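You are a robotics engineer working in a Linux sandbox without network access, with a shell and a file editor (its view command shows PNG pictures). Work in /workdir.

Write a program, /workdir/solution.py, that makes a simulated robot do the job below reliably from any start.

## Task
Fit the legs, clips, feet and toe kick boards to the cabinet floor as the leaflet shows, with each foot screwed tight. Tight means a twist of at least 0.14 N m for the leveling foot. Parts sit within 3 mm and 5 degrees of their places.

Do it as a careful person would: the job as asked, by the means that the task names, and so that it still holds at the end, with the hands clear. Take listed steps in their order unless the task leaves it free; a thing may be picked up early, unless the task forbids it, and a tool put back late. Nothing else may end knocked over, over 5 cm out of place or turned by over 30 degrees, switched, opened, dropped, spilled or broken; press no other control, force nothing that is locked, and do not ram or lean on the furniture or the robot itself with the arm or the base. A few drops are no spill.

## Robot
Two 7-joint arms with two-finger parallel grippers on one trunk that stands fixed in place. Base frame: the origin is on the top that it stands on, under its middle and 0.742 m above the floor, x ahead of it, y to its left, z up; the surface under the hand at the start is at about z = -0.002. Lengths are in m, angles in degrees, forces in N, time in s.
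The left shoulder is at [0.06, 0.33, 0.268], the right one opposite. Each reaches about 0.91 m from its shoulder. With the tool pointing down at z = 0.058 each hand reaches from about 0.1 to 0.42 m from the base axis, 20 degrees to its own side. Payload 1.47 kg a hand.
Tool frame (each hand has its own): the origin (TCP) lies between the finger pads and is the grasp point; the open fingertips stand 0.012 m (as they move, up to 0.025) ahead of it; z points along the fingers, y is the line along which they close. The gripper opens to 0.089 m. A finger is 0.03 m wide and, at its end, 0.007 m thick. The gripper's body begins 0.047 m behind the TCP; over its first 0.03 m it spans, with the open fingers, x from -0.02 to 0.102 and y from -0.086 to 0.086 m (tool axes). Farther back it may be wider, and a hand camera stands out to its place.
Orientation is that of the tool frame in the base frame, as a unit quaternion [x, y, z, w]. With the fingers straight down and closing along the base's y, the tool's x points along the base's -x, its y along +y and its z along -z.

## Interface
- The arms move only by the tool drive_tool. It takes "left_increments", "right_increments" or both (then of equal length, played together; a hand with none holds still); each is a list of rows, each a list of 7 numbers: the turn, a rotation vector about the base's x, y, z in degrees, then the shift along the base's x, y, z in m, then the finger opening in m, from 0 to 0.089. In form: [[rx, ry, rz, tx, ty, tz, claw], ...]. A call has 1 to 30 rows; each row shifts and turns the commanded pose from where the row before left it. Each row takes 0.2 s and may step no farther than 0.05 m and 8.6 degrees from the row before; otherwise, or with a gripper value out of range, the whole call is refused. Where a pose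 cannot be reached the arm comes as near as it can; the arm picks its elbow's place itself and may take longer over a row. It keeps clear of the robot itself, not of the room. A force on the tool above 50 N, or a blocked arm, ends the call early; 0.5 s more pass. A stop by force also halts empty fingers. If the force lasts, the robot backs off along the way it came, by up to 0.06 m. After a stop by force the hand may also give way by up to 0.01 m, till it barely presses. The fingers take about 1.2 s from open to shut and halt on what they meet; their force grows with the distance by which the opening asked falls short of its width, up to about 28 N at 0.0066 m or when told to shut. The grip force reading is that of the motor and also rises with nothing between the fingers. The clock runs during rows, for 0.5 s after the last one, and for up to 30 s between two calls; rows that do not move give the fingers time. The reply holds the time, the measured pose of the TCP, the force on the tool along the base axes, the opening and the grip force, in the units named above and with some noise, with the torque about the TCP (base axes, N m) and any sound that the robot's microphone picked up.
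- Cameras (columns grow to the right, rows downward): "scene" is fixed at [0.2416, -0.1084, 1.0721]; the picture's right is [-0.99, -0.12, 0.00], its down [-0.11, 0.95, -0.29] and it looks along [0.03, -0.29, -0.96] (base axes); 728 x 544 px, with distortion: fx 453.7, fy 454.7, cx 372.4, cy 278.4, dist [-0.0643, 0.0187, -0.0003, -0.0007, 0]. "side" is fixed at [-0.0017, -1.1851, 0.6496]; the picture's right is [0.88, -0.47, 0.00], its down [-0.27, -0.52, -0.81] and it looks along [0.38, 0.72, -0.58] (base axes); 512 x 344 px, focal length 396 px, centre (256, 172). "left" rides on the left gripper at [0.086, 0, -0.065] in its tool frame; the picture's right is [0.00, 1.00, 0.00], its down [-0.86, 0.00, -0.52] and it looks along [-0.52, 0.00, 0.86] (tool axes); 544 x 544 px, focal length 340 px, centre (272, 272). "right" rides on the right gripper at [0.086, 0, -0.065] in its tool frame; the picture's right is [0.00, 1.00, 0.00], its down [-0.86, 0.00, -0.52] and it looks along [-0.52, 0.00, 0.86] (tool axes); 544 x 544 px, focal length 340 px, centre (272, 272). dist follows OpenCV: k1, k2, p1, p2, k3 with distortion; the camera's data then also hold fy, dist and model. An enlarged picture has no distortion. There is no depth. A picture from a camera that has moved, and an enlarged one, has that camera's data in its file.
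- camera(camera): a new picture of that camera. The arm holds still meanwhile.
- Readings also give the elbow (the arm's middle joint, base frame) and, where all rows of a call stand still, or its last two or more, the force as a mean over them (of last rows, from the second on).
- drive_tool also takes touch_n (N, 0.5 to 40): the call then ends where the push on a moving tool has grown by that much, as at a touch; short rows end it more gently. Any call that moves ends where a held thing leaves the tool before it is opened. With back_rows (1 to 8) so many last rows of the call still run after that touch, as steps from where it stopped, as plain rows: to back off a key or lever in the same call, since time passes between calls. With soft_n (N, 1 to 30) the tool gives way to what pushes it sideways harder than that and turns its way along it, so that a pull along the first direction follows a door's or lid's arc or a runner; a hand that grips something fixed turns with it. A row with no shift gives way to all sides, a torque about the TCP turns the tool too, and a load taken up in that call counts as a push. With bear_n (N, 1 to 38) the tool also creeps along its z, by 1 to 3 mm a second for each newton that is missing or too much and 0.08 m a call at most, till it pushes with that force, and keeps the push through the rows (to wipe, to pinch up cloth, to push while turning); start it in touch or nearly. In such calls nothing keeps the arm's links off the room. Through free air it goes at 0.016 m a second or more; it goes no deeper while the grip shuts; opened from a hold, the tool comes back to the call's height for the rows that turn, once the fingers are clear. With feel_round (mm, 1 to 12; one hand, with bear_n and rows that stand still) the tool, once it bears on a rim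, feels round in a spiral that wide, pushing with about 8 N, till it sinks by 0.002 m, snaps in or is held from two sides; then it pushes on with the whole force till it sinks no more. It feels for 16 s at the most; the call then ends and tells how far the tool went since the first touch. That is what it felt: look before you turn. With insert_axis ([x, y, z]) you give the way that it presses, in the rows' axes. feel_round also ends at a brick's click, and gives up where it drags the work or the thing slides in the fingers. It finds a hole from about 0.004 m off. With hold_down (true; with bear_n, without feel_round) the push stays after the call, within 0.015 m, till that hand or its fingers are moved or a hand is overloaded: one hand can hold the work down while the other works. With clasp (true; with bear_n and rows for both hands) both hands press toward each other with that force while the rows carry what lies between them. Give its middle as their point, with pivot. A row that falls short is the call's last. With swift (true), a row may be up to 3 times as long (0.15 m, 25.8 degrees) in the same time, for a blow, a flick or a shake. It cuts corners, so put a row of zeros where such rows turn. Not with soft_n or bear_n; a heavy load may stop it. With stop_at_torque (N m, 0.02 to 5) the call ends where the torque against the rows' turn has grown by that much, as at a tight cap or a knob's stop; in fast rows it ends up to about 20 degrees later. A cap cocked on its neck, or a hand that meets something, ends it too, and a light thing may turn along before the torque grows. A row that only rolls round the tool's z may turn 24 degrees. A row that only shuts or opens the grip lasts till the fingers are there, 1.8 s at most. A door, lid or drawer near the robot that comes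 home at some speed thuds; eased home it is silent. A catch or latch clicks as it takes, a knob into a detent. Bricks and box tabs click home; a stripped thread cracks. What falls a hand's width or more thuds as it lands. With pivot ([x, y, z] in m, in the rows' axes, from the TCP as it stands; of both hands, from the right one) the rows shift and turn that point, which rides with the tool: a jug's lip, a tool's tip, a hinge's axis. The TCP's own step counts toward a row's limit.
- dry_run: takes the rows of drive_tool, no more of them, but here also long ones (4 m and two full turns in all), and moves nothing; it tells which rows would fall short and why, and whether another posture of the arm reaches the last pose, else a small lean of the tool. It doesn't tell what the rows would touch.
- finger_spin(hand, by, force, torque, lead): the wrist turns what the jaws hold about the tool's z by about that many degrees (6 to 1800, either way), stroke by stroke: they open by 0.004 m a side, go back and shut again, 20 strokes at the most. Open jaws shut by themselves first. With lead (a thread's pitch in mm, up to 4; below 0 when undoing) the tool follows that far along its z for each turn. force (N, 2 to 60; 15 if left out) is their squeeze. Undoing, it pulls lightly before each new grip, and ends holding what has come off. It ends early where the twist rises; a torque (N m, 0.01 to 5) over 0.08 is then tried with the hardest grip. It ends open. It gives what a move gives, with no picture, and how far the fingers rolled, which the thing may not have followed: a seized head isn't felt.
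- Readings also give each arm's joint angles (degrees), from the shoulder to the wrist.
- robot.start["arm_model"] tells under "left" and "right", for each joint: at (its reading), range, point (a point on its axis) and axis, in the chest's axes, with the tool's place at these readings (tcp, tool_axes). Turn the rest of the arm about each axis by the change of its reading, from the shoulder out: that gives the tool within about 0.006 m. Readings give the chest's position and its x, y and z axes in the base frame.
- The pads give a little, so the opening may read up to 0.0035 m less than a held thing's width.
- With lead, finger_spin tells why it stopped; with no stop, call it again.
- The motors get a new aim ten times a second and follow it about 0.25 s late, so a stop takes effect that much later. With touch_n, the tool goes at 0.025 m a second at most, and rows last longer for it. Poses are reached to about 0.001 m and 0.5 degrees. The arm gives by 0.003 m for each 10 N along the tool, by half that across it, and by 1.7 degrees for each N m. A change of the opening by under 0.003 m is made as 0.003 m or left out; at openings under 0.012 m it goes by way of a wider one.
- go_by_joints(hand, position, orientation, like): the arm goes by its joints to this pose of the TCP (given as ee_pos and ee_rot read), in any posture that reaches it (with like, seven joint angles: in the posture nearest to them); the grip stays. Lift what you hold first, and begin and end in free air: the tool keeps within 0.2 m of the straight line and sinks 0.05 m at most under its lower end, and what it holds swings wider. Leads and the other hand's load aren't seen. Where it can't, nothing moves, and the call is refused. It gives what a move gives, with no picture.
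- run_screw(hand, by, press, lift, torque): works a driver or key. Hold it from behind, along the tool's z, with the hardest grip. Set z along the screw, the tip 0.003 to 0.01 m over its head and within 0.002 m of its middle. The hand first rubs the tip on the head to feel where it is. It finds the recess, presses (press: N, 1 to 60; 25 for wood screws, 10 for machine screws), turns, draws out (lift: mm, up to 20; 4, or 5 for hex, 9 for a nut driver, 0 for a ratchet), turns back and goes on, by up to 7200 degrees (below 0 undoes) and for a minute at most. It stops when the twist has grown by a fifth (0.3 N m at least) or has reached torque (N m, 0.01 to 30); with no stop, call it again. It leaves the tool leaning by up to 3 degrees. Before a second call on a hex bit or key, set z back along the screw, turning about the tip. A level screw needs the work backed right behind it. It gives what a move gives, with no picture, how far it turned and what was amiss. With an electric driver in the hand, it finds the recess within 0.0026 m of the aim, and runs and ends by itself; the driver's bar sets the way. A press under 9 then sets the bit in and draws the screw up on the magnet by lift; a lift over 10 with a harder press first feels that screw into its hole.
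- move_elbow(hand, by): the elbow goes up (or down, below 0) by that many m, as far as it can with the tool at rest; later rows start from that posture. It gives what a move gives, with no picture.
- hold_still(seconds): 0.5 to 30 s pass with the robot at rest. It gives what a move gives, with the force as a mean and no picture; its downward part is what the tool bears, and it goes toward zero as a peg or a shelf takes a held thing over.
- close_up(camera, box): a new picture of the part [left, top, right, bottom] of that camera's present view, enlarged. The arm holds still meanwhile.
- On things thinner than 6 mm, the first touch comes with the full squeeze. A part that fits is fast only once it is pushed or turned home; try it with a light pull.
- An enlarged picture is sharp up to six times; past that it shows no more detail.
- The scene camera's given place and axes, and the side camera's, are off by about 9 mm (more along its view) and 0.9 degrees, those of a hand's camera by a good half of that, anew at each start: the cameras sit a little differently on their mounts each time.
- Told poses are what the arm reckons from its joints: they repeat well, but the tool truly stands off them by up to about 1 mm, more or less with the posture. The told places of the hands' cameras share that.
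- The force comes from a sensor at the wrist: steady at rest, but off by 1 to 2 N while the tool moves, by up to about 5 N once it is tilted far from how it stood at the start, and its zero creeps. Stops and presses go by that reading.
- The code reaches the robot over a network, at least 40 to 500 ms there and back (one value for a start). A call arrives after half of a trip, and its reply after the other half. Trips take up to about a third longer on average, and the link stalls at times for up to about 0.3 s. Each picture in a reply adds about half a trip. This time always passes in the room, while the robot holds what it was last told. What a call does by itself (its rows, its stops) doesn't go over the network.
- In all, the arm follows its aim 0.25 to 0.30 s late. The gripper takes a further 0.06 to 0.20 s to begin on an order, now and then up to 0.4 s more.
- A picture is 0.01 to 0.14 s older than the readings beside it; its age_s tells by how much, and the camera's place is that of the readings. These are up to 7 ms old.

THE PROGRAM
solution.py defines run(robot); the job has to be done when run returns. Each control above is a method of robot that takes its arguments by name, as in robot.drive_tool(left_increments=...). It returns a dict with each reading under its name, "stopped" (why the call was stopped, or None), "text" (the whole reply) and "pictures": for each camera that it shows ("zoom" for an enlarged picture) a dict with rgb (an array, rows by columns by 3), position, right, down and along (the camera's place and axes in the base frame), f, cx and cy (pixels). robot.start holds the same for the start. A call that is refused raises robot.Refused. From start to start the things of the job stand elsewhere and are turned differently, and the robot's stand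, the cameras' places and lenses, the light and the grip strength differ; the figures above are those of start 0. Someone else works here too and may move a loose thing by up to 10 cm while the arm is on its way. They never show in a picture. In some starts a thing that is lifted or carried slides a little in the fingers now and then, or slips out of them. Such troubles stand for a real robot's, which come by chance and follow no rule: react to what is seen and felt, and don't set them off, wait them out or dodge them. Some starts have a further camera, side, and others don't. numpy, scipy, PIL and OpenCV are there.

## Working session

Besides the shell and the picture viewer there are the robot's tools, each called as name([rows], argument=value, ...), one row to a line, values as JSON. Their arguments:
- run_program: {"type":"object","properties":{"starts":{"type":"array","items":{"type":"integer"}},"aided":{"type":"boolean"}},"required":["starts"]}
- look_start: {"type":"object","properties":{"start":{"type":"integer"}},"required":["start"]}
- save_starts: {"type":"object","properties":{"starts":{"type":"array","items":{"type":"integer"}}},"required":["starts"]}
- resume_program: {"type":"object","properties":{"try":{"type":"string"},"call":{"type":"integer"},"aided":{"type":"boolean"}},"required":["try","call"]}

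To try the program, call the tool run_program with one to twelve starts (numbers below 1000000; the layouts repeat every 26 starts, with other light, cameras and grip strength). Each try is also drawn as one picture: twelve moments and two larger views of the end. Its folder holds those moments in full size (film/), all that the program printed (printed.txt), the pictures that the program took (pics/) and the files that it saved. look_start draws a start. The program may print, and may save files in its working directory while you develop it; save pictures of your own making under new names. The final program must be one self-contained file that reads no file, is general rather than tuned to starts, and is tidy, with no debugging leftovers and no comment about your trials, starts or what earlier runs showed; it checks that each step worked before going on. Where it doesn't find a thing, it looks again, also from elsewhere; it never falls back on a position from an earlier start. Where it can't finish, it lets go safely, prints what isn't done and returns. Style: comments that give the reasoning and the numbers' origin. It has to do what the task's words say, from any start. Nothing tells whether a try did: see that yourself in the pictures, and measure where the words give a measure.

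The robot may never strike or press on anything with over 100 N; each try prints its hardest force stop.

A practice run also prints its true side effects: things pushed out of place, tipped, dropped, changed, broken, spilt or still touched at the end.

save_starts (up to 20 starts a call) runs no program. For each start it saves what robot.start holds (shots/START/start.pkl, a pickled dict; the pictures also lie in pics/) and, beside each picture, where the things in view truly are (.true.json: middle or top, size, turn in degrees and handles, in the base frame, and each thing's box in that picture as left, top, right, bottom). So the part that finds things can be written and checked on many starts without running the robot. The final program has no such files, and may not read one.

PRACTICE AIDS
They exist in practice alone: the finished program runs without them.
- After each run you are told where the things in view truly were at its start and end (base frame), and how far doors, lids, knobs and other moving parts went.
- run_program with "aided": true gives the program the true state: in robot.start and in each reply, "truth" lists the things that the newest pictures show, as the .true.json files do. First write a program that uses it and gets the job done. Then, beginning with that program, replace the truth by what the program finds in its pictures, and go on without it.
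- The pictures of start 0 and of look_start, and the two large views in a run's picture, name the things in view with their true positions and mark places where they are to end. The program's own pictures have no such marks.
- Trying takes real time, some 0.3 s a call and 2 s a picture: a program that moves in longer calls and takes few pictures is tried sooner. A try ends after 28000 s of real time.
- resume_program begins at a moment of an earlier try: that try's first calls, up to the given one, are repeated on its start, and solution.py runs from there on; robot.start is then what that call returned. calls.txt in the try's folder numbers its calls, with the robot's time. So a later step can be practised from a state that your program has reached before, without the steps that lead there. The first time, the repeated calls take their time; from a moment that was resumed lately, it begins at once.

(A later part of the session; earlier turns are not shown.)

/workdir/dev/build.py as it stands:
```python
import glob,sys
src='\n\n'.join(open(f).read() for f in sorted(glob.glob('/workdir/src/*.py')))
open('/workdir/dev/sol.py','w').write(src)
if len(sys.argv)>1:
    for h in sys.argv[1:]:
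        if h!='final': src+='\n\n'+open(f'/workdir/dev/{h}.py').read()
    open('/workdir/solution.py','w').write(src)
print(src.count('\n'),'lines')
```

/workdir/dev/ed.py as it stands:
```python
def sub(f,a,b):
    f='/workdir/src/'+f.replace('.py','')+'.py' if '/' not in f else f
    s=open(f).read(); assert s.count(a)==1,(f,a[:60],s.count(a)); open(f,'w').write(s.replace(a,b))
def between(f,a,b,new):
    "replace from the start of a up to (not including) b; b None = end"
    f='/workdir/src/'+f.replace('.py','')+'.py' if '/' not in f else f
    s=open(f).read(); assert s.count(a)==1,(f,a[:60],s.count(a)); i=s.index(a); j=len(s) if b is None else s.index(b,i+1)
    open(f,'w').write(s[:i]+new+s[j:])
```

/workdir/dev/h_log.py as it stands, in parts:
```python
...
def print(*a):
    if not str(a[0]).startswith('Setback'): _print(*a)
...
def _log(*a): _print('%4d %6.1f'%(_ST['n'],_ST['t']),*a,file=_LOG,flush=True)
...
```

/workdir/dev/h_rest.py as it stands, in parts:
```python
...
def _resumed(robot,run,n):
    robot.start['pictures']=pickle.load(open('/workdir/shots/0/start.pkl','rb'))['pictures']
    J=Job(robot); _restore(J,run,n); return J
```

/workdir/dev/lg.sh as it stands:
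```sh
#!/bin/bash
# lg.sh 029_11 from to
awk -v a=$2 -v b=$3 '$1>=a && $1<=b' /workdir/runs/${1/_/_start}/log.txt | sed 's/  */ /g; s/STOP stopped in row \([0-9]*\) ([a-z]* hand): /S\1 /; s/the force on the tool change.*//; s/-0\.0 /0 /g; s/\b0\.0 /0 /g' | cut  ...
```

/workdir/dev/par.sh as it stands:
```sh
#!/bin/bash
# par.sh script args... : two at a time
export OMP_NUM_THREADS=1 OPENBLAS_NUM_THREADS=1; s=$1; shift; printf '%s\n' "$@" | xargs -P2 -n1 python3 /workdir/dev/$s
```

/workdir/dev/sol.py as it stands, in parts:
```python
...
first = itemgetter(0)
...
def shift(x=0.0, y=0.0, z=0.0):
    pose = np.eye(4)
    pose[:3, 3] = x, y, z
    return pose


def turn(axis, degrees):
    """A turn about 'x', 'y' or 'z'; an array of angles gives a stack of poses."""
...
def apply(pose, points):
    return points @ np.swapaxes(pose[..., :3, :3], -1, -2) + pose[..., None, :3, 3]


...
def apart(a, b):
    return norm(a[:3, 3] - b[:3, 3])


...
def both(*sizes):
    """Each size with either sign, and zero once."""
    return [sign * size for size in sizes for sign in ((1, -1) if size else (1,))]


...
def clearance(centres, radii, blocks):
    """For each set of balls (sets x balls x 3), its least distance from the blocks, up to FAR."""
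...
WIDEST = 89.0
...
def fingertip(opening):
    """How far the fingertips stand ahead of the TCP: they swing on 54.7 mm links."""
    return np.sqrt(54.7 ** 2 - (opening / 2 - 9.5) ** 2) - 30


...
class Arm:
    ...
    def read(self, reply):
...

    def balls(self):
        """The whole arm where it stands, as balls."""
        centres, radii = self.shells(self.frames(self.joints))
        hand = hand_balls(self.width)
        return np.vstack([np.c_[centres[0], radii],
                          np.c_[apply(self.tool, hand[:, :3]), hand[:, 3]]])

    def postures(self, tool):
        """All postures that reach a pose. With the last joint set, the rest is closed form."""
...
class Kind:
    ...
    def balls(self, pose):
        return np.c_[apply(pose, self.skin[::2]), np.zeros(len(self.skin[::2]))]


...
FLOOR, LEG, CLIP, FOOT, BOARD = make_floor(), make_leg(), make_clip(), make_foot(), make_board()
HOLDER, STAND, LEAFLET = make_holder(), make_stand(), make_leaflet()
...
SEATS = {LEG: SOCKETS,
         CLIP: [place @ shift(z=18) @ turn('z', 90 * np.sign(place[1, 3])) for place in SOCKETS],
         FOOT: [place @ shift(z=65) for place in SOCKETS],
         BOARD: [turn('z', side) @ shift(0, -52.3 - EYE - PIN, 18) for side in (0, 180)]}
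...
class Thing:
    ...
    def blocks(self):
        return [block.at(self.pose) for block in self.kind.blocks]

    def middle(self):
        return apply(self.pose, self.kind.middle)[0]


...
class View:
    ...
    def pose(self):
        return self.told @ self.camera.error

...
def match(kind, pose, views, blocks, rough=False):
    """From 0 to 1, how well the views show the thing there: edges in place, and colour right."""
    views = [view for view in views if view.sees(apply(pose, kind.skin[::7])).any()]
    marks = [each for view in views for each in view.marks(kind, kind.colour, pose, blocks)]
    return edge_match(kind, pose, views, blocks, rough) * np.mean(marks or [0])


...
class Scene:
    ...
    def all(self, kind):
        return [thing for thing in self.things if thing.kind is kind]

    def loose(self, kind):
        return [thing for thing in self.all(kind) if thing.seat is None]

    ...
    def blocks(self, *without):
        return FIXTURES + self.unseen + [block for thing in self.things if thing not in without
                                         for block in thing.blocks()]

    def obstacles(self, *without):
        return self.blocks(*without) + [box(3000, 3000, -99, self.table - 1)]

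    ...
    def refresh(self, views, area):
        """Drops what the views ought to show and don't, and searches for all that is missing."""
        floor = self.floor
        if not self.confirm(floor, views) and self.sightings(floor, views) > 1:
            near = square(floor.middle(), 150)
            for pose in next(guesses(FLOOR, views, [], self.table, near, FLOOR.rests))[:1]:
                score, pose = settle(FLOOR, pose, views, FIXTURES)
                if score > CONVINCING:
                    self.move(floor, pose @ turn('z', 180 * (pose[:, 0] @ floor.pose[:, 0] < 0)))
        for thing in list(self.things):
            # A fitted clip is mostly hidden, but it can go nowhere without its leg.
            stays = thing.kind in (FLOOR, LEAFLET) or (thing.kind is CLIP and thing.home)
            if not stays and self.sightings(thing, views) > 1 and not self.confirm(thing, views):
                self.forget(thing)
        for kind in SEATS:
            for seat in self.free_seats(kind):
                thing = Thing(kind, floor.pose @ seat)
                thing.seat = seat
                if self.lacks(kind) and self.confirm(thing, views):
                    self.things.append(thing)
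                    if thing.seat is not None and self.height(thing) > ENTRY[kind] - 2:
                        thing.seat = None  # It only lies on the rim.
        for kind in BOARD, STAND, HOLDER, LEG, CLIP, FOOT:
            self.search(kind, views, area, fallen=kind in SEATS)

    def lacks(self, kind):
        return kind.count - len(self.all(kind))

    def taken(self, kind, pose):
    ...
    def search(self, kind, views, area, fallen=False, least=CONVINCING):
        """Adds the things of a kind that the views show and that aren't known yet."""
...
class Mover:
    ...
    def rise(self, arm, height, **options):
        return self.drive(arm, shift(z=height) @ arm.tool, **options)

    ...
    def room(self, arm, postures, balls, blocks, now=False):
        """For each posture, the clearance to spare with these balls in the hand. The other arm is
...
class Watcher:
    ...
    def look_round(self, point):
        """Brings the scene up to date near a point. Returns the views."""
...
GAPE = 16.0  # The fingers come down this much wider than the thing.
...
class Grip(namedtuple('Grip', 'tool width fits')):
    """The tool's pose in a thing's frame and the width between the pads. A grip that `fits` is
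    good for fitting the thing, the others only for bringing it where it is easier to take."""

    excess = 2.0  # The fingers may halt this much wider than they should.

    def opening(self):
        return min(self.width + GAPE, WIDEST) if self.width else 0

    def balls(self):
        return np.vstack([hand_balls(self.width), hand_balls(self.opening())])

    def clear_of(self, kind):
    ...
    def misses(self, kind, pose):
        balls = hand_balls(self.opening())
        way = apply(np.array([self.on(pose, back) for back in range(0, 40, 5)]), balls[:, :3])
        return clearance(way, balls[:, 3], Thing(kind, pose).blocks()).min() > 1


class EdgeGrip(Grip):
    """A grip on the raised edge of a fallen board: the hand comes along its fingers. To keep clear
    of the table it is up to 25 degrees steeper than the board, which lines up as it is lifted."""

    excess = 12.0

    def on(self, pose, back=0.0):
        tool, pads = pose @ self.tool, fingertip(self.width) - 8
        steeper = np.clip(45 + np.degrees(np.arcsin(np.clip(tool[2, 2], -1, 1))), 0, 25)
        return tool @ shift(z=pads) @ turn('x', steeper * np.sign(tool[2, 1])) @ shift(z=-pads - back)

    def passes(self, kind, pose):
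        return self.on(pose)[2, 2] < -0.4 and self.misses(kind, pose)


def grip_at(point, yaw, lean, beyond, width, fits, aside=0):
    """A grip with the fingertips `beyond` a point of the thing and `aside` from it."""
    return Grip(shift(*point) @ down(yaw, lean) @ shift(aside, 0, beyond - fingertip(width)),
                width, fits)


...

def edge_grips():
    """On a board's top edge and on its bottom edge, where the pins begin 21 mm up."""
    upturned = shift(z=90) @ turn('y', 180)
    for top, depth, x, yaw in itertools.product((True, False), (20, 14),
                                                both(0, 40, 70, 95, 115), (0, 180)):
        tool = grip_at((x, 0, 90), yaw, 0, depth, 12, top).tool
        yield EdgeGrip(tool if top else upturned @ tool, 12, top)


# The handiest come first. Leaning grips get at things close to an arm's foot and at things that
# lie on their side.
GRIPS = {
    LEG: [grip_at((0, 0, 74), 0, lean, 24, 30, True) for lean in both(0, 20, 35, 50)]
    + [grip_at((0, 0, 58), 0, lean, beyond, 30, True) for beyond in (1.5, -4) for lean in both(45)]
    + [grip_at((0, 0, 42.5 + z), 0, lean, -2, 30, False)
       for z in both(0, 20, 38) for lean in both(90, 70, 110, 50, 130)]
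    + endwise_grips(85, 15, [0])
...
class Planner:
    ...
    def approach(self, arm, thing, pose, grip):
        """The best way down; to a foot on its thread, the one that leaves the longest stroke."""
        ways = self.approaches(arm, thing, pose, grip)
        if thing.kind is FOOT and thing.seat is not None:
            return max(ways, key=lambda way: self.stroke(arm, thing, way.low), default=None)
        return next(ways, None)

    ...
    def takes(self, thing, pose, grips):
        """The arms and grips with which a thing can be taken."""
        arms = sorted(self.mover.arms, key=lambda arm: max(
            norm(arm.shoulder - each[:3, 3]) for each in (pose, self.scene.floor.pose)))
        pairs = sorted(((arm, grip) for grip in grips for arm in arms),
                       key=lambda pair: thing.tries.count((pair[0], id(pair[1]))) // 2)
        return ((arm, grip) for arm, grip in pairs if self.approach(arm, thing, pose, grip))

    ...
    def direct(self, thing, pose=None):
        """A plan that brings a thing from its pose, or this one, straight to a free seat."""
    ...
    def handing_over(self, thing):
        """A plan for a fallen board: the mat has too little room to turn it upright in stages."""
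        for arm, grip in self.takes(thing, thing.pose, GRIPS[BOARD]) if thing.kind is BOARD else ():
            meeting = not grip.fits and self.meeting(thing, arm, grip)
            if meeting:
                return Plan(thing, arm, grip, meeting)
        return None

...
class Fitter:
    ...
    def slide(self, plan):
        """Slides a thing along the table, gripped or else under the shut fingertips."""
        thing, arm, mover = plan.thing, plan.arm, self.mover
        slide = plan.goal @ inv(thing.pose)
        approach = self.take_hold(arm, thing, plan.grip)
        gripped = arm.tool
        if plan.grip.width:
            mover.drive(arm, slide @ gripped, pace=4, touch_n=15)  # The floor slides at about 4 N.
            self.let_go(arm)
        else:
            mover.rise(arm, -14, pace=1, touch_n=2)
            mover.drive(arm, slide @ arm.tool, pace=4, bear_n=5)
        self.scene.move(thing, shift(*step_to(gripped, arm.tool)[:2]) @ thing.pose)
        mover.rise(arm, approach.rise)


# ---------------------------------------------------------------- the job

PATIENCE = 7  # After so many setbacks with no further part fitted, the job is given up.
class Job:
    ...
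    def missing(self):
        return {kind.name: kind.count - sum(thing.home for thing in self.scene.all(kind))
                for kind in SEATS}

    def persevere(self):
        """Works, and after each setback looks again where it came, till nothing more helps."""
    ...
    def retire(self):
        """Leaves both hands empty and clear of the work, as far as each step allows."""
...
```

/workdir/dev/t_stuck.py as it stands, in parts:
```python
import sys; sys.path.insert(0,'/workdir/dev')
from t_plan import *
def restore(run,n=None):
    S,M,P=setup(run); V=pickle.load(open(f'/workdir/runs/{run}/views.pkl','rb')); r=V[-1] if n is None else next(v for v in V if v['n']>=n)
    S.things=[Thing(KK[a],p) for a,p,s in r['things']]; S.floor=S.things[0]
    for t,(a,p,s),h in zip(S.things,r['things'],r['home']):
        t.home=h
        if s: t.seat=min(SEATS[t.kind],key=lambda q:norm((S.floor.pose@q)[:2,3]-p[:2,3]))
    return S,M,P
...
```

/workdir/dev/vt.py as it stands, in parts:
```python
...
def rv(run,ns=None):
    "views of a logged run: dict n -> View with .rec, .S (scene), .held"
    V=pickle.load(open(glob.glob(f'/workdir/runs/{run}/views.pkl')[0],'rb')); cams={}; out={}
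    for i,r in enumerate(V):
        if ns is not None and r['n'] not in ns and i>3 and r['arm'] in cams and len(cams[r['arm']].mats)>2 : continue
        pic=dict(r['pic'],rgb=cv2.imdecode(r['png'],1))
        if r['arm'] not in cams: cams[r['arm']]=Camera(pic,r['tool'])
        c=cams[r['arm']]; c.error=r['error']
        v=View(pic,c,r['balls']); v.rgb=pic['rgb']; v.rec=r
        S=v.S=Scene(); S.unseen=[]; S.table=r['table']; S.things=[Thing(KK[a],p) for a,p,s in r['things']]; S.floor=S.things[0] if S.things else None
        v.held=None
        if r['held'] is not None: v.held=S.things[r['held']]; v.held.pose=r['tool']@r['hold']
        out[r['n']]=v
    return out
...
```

View /workdir/v/a.jpg

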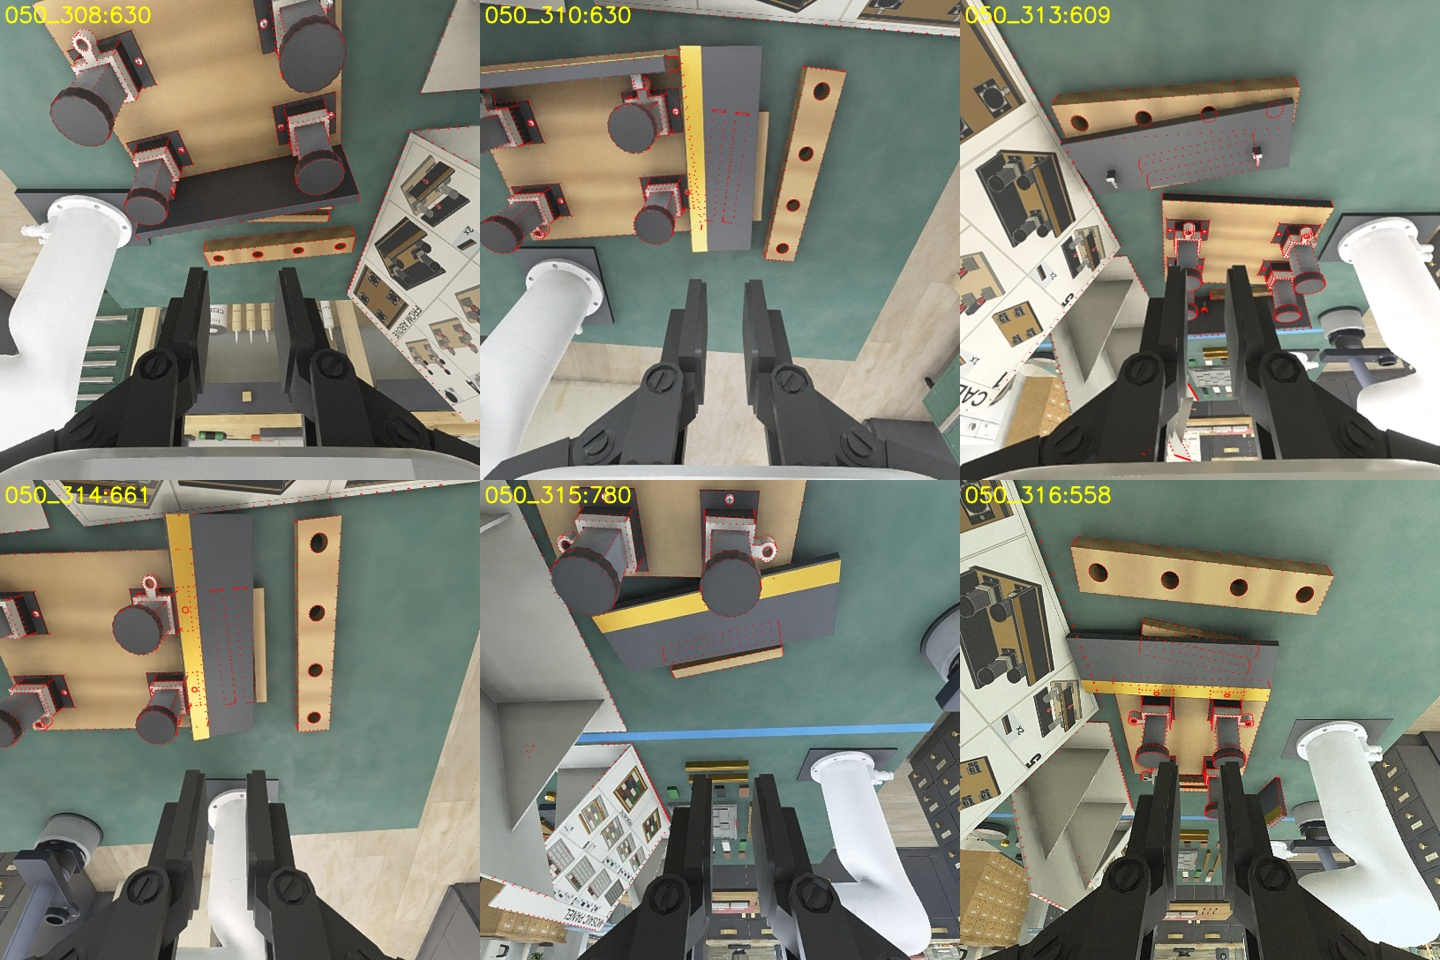

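```bash
cd /workdir && cat > /tmp/e.py <<'E'
from ed import *
between('70_grips','    excess = 2.0  # The fingers','    def balls(self):','''    gape = GAPE
    excess = 2.0  # The fingers may halt this much wider than they should.

    def opening(self):
        return min(self.width + self.gape, WIDEST) if self.width else 0

''')
between('70_grips','class EdgeGrip(Grip):','def grip_at(','''class EdgeGrip(Grip):
    """A grip on an edge of a fallen board that its pins or its stand keep off the table. The hand
    comes along its fingers, at 45 degrees or steeper to clear the table, with one fingertip going
    under the edge. The board lines up with the pads as it is lifted."""

    gape, excess = 24.0, 22.0

    def on(self, pose, back=0.0):
        tool, pads = pose @ self.tool, fingertip(self.opening()) - 5
        steeper = np.clip(45 + np.degrees(np.arcsin(np.clip(tool[2, 2], -1, 1))), 0, 50)
        return (tool @ shift(z=pads) @ turn('x', steeper * np.sign(tool[2, 1]))
                @ shift(z=-pads - back))

    def passes(self, kind, pose):
        return self.on(pose)[2, 2] < -0.55 and self.misses(kind, pose)


''')
between('70_grips','def edge_grips():','# The handiest come first.','''def edge_grips():
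    """On a board's top edge and on its bottom edge, where the pins begin 21 mm up. There the ends
    come first: the stand may lie hidden under the middle."""
    upturned = shift(z=90) @ turn('y', 180)
    for top, places in (True, both(0, 40, 70, 110)), (False, both(110, 70, 40, 0)):
        for depth, yaw, x in itertools.product((19, 14), (0, 180), places):
            tool = grip_at((x, 0, 90), yaw, 0, depth, 12, top).tool
            yield EdgeGrip(tool if top else upturned @ tool, 12, top)


''')
sub('45_scene','''        for thing in list(self.things):
            # A fitted clip''','''        racks = self.all(STAND) + self.all(HOLDER)
        for thing in list(self.things):
            # A fitted clip''')
sub('45_scene','''            self.search(kind, views, area, fallen=kind in SEATS)
''','''            self.search(kind, views, area, fallen=kind in SEATS)
        for rack in racks:  # One that hasn't turned up elsewhere lies under a fallen board.
            if rack not in self.things and self.lacks(rack.kind):
                self.things.append(rack)
''')
sub('80_fitting','''        mover.rise(arm, approach.rise)
''','''        mover.rise(arm, approach.rise)
        if not plan.grip.width:  # It may have turned or rolled under the fingertips.
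            thing.missed = False
            self.watcher.look_round(thing.middle())
''')
E
PYTHONPATH=dev python3 /tmp/e.py; python3 dev/build.py
cat > dev/t_board.py <<'E'
import sys; sys.path.insert(0,'/workdir/dev')
from t_stuck import *
run,n,n0=sys.argv[1].split(':'); run=run.replace('_','_start'); S,M,P=restore(run,int(n))
S0=restore(run,int(n0))[0]
for k in STAND,HOLDER:
    for r in S0.all(k):
        if S.lacks(k) and all(apart(r.pose,o.pose)>60 for o in S.all(k)): S.things.append(r)
t=min(S.loose(BOARD),key=lambda t:t.pose[2,2]); G=GRIPS[BOARD]; gi=lambda g:[i for i,q in enumerate(G) if q is g][0]
t0=time.time(); tk=list(P.takes(t,t.pose,G)); p=P.direct(t) or P.handing_over(t)
print(run,t.pose[:3,3],t.pose[2,:3],[(a.name[0],gi(g),int(g.tool[0,3]),int(g.tool[2,3])) for a,g in tk][:10],'plan',p and (p.arm.name,gi(p.grip),isinstance(p.goal,tuple)),'%.0fs'%(time.time()-t0))
E
bash dev/par.sh t_board.py 050_308:580:560 050_310:636:615 050_313:635:595 050_314:730:645 050_315:783:765 050_316:563:545
```

```text
2306 lines
050_start308 [310.88  96.05  13.47] [ 0. -1.  0.] [] plan None 2s
050_start313 [ 388.27 -485.47   15.86] [-0.02  0.99  0.12] [('r', 73, -90, 39), ('r', 74, 90, 39), ('r', 75, 90, 39), ('r', 76, -90, 35), ('r', 77, -90, 35), ('r', 78, 90, 35), ('r', 79, 90, 35), ('r', 81, -90, 42), ('r', 82, 90, 42), ('r', 83, 90, 42)] plan ('right', 73, True) 1s
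050_start314 [ 394.55 -349.73   18.39] [-0.   -1.    0.05] [] plan None 1s
050_start315 [310.11  12.44  18.49] [ 0.   -1.    0.08] [('l', 117, 110, -5), ('r', 123, -109, -5), ('l', 123, -109, -5), ('l', 124, 110, -5), ('r', 137, -109, -10), ('l', 137, -109, -10)] plan ('left', 117, True) 2s
050_start316 [ 344.25 -580.15   24.71] [-0.09 -0.99  0.08] [('r', 116, -109, -5), ('r', 118, -69, -5), ('r', 123, -109, -5), ('r', 125, -69, -5), ('r', 130, -109, -10), ('r', 132, -69, -10), ('r', 137, -109, -10), ('r', 139, -69, -10)] plan ('right', 116, True) 1sTraceback (most recent call last):
  File "/workdir/dev/t_board.py", line 8, in <module>
    t=min(S.loose(BOARD),key=lambda t:t.pose[2,2]); G=GRIPS[BOARD]; gi=lambda g:[i for i,q in enumerate(G) if q is g][0]
ValueError: min() iterable argument is empty
```

```bash
cd /workdir && cat >> dev/t_board.py <<'E'
if not p:
    print('table',S.table)
    for i,g in enumerate(G):
        if not isinstance(g,EdgeGrip) or g.fits or abs(g.tool[0,3])<100: continue
        T=g.on(t.pose); b=g.balls(); c=apply(T[None],b[:,:3]); o=min((o for o in S.things if o is not t),key=lambda o:clearance(c,b[:,3],o.blocks())[0])
        print(i,int(g.tool[0,3]),'misses',g.misses(BOARD,t.pose),'table %.1f'%((c[0,:,2]-b[:,3]).min()-S.table),o.kind.name,'%.1f'%clearance(c,b[:,3],o.blocks())[0],[np.round(max(M.room(a,q,b,S.obstacles(t))),1) if len(q:=a.postures(T)) else None for a in M.arms])
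E
python3 - <<'E'
import re
s=open('/workdir/dev/t_board.py').read()
s=s.replace("S0=restore","if not S.loose(BOARD): S.things.append(Thing(BOARD,shift(282,-642,15)@turn('x',-87)))\nS0=restore")
open('/workdir/dev/t_board.py','w').write(s)
E
bash dev/par.sh t_board.py 050_308:580:560 050_310:636:615 050_314:730:645
```

```text
050_start310 [ 282. -642.   15.] [ 0.   -1.    0.05] [] plan None 1s
table -7.46880930449513
116 -109 misses True table 2.9 foot holder -5.1 [np.float64(-7.6), None]
117 110 misses True table 2.9 foot holder -5.4 [np.float64(-7.9), None]
123 -109 misses True table 2.9 foot holder -5.1 [np.float64(-7.6), None]
124 110 misses True table 2.9 leaflet -23.9 [np.float64(-26.4), None]
130 -109 misses True table 2.6 foot holder -6.9 [np.float64(-9.4), None]
131 110 misses True table 2.6 foot holder -5.3 [np.float64(-7.8), None]
137 -109 misses True table 2.6 foot holder -6.9 [np.float64(-9.4), None]
138 110 misses True table 2.6 leaflet -24.3 [np.float64(-26.8), None]
050_start308 [310.88  96.05  13.47] [ 0. -1.  0.] [] plan None 2s
table -8.66909906532049
116 -109 misses True table 1.7 board stand 9.3 [np.float64(0.2), np.float64(0.2)]
117 110 misses True table 2.0 board stand 28.6 [np.float64(-27.0), np.float64(0.5)]
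123 -109 misses True table 1.7 board stand 9.3 [np.float64(0.2), np.float64(0.2)]
124 110 misses True table 2.0 board stand 28.6 [np.float64(-27.0), np.float64(0.5)]
130 -109 misses True table 1.7 board stand 9.3 [np.float64(0.2), np.float64(0.2)]
131 110 misses True table 2.0 board stand 28.6 [np.float64(-30.0), np.float64(0.5)]
137 -109 misses True table 1.7 board stand 9.3 [np.float64(0.2), np.float64(0.2)]
138 110 misses True table 2.0 board stand 28.6 [np.float64(-30.0), np.float64(0.5)]
050_start314 [ 394.55 -349.73   18.39] [-0.   -1.    0.05] [] plan None 1s
table -4.068742639509367
116 -109 misses True table 3.2 foot holder -5.9 [np.float64(-8.4), None]
117 110 misses True table 2.5 foot holder -6.5 [np.float64(-9.0), None]
123 -109 misses True table 3.2 foot holder -5.9 [np.float64(-8.4), None]
124 110 misses True table 2.5 leaflet -10.2 [np.float64(-12.7), None]
130 -109 misses True table 2.9 foot holder -6.1 [np.float64(-8.6), None]
131 110 misses True table 2.3 foot holder -6.7 [np.float64(-9.2), None]
137 -109 misses True table 2.9 foot holder -6.1 [np.float64(-8.6), None]
138 110 misses True table 2.3 leaflet -10.3 [np.float64(-12.8), None]
```

```bash
cd /workdir && cat > /tmp/e.py <<'E'
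from ed import *
between('70_grips','class EdgeGrip(Grip):','def grip_at(','''class EdgeGrip(Grip):
    """A grip on an edge of a fallen board that its pins or its stand keep off the table. The hand
    comes along its fingers, and one fingertip goes under the edge. It slopes by 52 degrees or more,
    so that the knuckles clear the foot holder; the board lines up with the pads as it is lifted."""

    gape, excess = 28.0, 26.0

    def on(self, pose, back=0.0):
        tool, pads = pose @ self.tool, fingertip(self.opening()) - 3.5
        steeper = np.clip(52 + np.degrees(np.arcsin(np.clip(tool[2, 2], -1, 1))), 0, 55)
        return (tool @ shift(z=pads) @ turn('x', steeper * np.sign(tool[2, 1]))
                @ shift(z=-pads - back))

    def passes(self, kind, pose):
        return self.on(pose)[2, 2] < -0.55 and self.misses(kind, pose)


''')
between('70_grips','def edge_grips():','# The handiest come first.','''def edge_grips():
    """On a board's top edge and, beside the pins, on its bottom edge. There the ends come first,
    since the stand may lie hidden under the middle."""
    upturned = shift(z=90) @ turn('y', 180)
    for top, places in (True, both(0, 40, 70, 110)), (False, both(110, 70, 40, 0)):
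        for yaw, x in itertools.product((0, 180), places):
            tool = grip_at((x, 0, 90), yaw, 0, 21, 12, top).tool
            yield EdgeGrip(tool if top else upturned @ tool, 12, top)


''')
E
PYTHONPATH=dev python3 /tmp/e.py; python3 dev/build.py
bash dev/par.sh t_board.py 050_308:580:560 050_310:636:615 050_314:730:645 050_315:783:765 050_316:563:545
for s in 308 310 313 314 315 316; do grep -n -A3 "FORCED DROP board" runs/050_start$s/log.txt | grep "slipped" | tail -1 | cut -c1-60; grep -c REFUSED runs/050_start$s/log.txt; done; grep REFUSED runs/050_start315/log.txt | cut -c1-250; sed -n 560,568p runs/050_start308/calls.txt | cut -c1-150
```

```text
2306 lines
050_start310 [ 282. -642.   15.] [ 0.   -1.    0.05] [('r', 103, 110, -3), ('r', 104, -69, -3), ('r', 106, -39, -3), ('r', 111, -69, -3), ('r', 113, -39, -3)] plan ('right', 103, True) 1s
050_start308 [310.88  96.05  13.47] [ 0. -1.  0.] [('l', 109, -109, -3)] plan ('left', 109, True) 1s
050_start314 [ 394.55 -349.73   18.39] [-0.   -1.    0.05] [('r', 103, 110, -3)] plan ('right', 103, True) 0s
050_start315 [310.11  12.44  18.49] [ 0.   -1.    0.08] [('r', 103, 110, -3), ('r', 109, -109, -3), ('l', 109, -109, -3), ('r', 110, 110, -3)] plan ('right', 103, True) 1s
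050_start316 [ 344.25 -580.15   24.71] [-0.09 -0.99  0.08] [('r', 102, -109, -3), ('r', 104, -69, -3), ('r', 109, -109, -3), ('r', 111, -69, -3)] plan ('right', 102, True) 1s
584- 564 1319.9 !! SETBACK a board slipped out of the finger
0
655- 620 1235.1 !! SETBACK a board slipped out of the finger
0
623- 599 1189.0 !! SETBACK a board slipped out of the finger
0
667- 651 1395.9 !! SETBACK a board slipped out of the finger
6
782- 770 1563.8 !! SETBACK a board slipped out of the finger
1
573- 548 1064.7 !! SETBACK a board slipped out of the finger
1
 461  915.6 REFUSED go_by_joints it found no way there; nothing moved from 129.9 -38.2 -6.0 167.0 -42.5 94.7 31.7 to 121.8 -36.3 -4.4 163.8 -41.5 81.4 136.1 w 15.7
560 1312.7 s drive_tool
561 1314.8 s drive_tool
562 1316.0 s drive_tool
563 1318.2 s drive_tool
564 1319.9 s drive_tool
565 1322.0 s drive_tool
566 1323.8 s go_by_joints
567 1325.2 s hold_still
568 1325.5 s camera
```

```bash
cd /workdir && cat > dev/h_x.py <<'E'
def _run(robot):
    import glob,re
    t=robot.start['time_s']; best=None
    for f in glob.glob(f'/workdir/runs/{_RUNS}_start*/log.txt'):
        for l in open(f):
            m=re.match(r' *(\d+) +([\d.]+) +([rl]) \S.*?\[(\S+) (\S+) (\S+)\|',l)
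            if m and abs(float(m[2])-t)<30:
                k=int(m[3]=='l'); e=abs(float(m[2])-t)+norm(np.float64(m.groups()[3:])-1000*np.array(robot.start[('right','left')[k]+'_ee_pos']))
                best=min(best or (1e9,),(e,f.split('/')[3],int(m[1]),k))
    _log('resumed',best); _,run,n,k=best
    J=_resumed(robot,run,n); J.mover.busy=J.mover.arms[k]
    for a in J.mover.arms: a.opening=a.opening if a.opening>2 else 0
    for t in J.scene.things: t.sure=1.5
    la=J.watcher.look_again
    J.watcher.look_again=lambda p: la(np.r_[J.mover.busy.tool[:2,3],J.scene.table] if p is None else p)
    J.persevere(); J.retire(); print({k:int(v) for k,v in J.missing().items()})
_RUNS='050'
E
python3 dev/build.py h_log h_rest h_x
```

```text
2428 lines
```

resume_program(try="050_start310", call=620)

```text
start 310: the program ran to its end; ended at 1392 s after 85 calls; force stops 0; side effects: none; picture: runs/051_start310/film.png
truly, at the start (base frame, m): cabinet floor middle [0.282, -0.418, 0.012], turned 94.0 degrees; cabinet leg middle [0.214, -0.074, 0.035], turned -141.0 degrees; toe kick clip middle [-0.013, -0.788, -0.001], turned 152.0 degrees; cabinet leg middle [0.351, 0.007, 0.035], turned 68.0 degrees; toe kick clip middle [0.258, -0.788, -0.001], turned -22.0 degrees; cabinet leg middle [0.146, -0.114, 0.035], turned -166.0 degrees; toe kick clip middle [0.084, -0.664, -0.001], turned 3.0 degrees; cabinet leg middle [0.318, -0.091, 0.035], turned 169.0 degrees; toe kick clip middle [0.344, -0.879, -0.001], turned 60.0 degrees; toe kick board middle [0.281, -0.215, 0.042], turned 170.0 degrees; toe kick board middle [0.272, -0.596, 0.042], turned -6.0 degrees; leveling foot middle [0.226, -0.7, 0.015], turned -103.0 degrees; leveling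 foot middle [0.221, -0.87, 0.01], turned -57.0 degrees; leveling foot middle [-0.001, -0.604, 0.01], turned 2.0 degrees; leveling foot middle [0.315, -0.669, 0.007], turned -153.0 degrees; foot holder middle [0.261, -0.702, 0.005], turned -96.0 degrees
truly, at the end (base frame, m): cabinet floor middle [0.286, -0.43, 0.012], turned 94.0 degrees; cabinet leg middle [0.332, -0.336, 0.056], turned -84.0 degrees; toe kick clip middle [0.342, -0.335, 0.038], turned 97.0 degrees; cabinet leg middle [0.228, -0.344, 0.056], turned 93.0 degrees; toe kick clip middle [0.231, -0.524, 0.038], turned -86.0 degrees; cabinet leg middle [0.345, -0.515, 0.056], turned -174.0 degrees; toe kick clip middle [0.355, -0.514, 0.038], turned 97.0 degrees; cabinet leg middle [0.241, -0.524, 0.056], turned -176.0 degrees; toe kick clip middle [0.218, -0.344, 0.039], turned -87.0 degrees; toe kick board middle [0.38, -0.42, 0.055], turned 95.0 degrees; toe kick board middle [0.193, -0.436, 0.055], turned -86.0 degrees; leveling foot middle [0.241, -0.524, 0.095], turned -176.0 degrees; leveling foot middle [0.332, -0.336, 0.095], turned 123.0 degrees; leveling foot middle [0.345, -0.515, 0.095], turned 4.0 degrees; leveling foot middle [0.228, -0.344, 0.095], turned -36.0 degrees; foot holder middle [0.261, -0.703, 0.005], turned -96.0 degrees
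{'leg': 0, 'clip': 0, 'foot': 0, 'board': 0}
```

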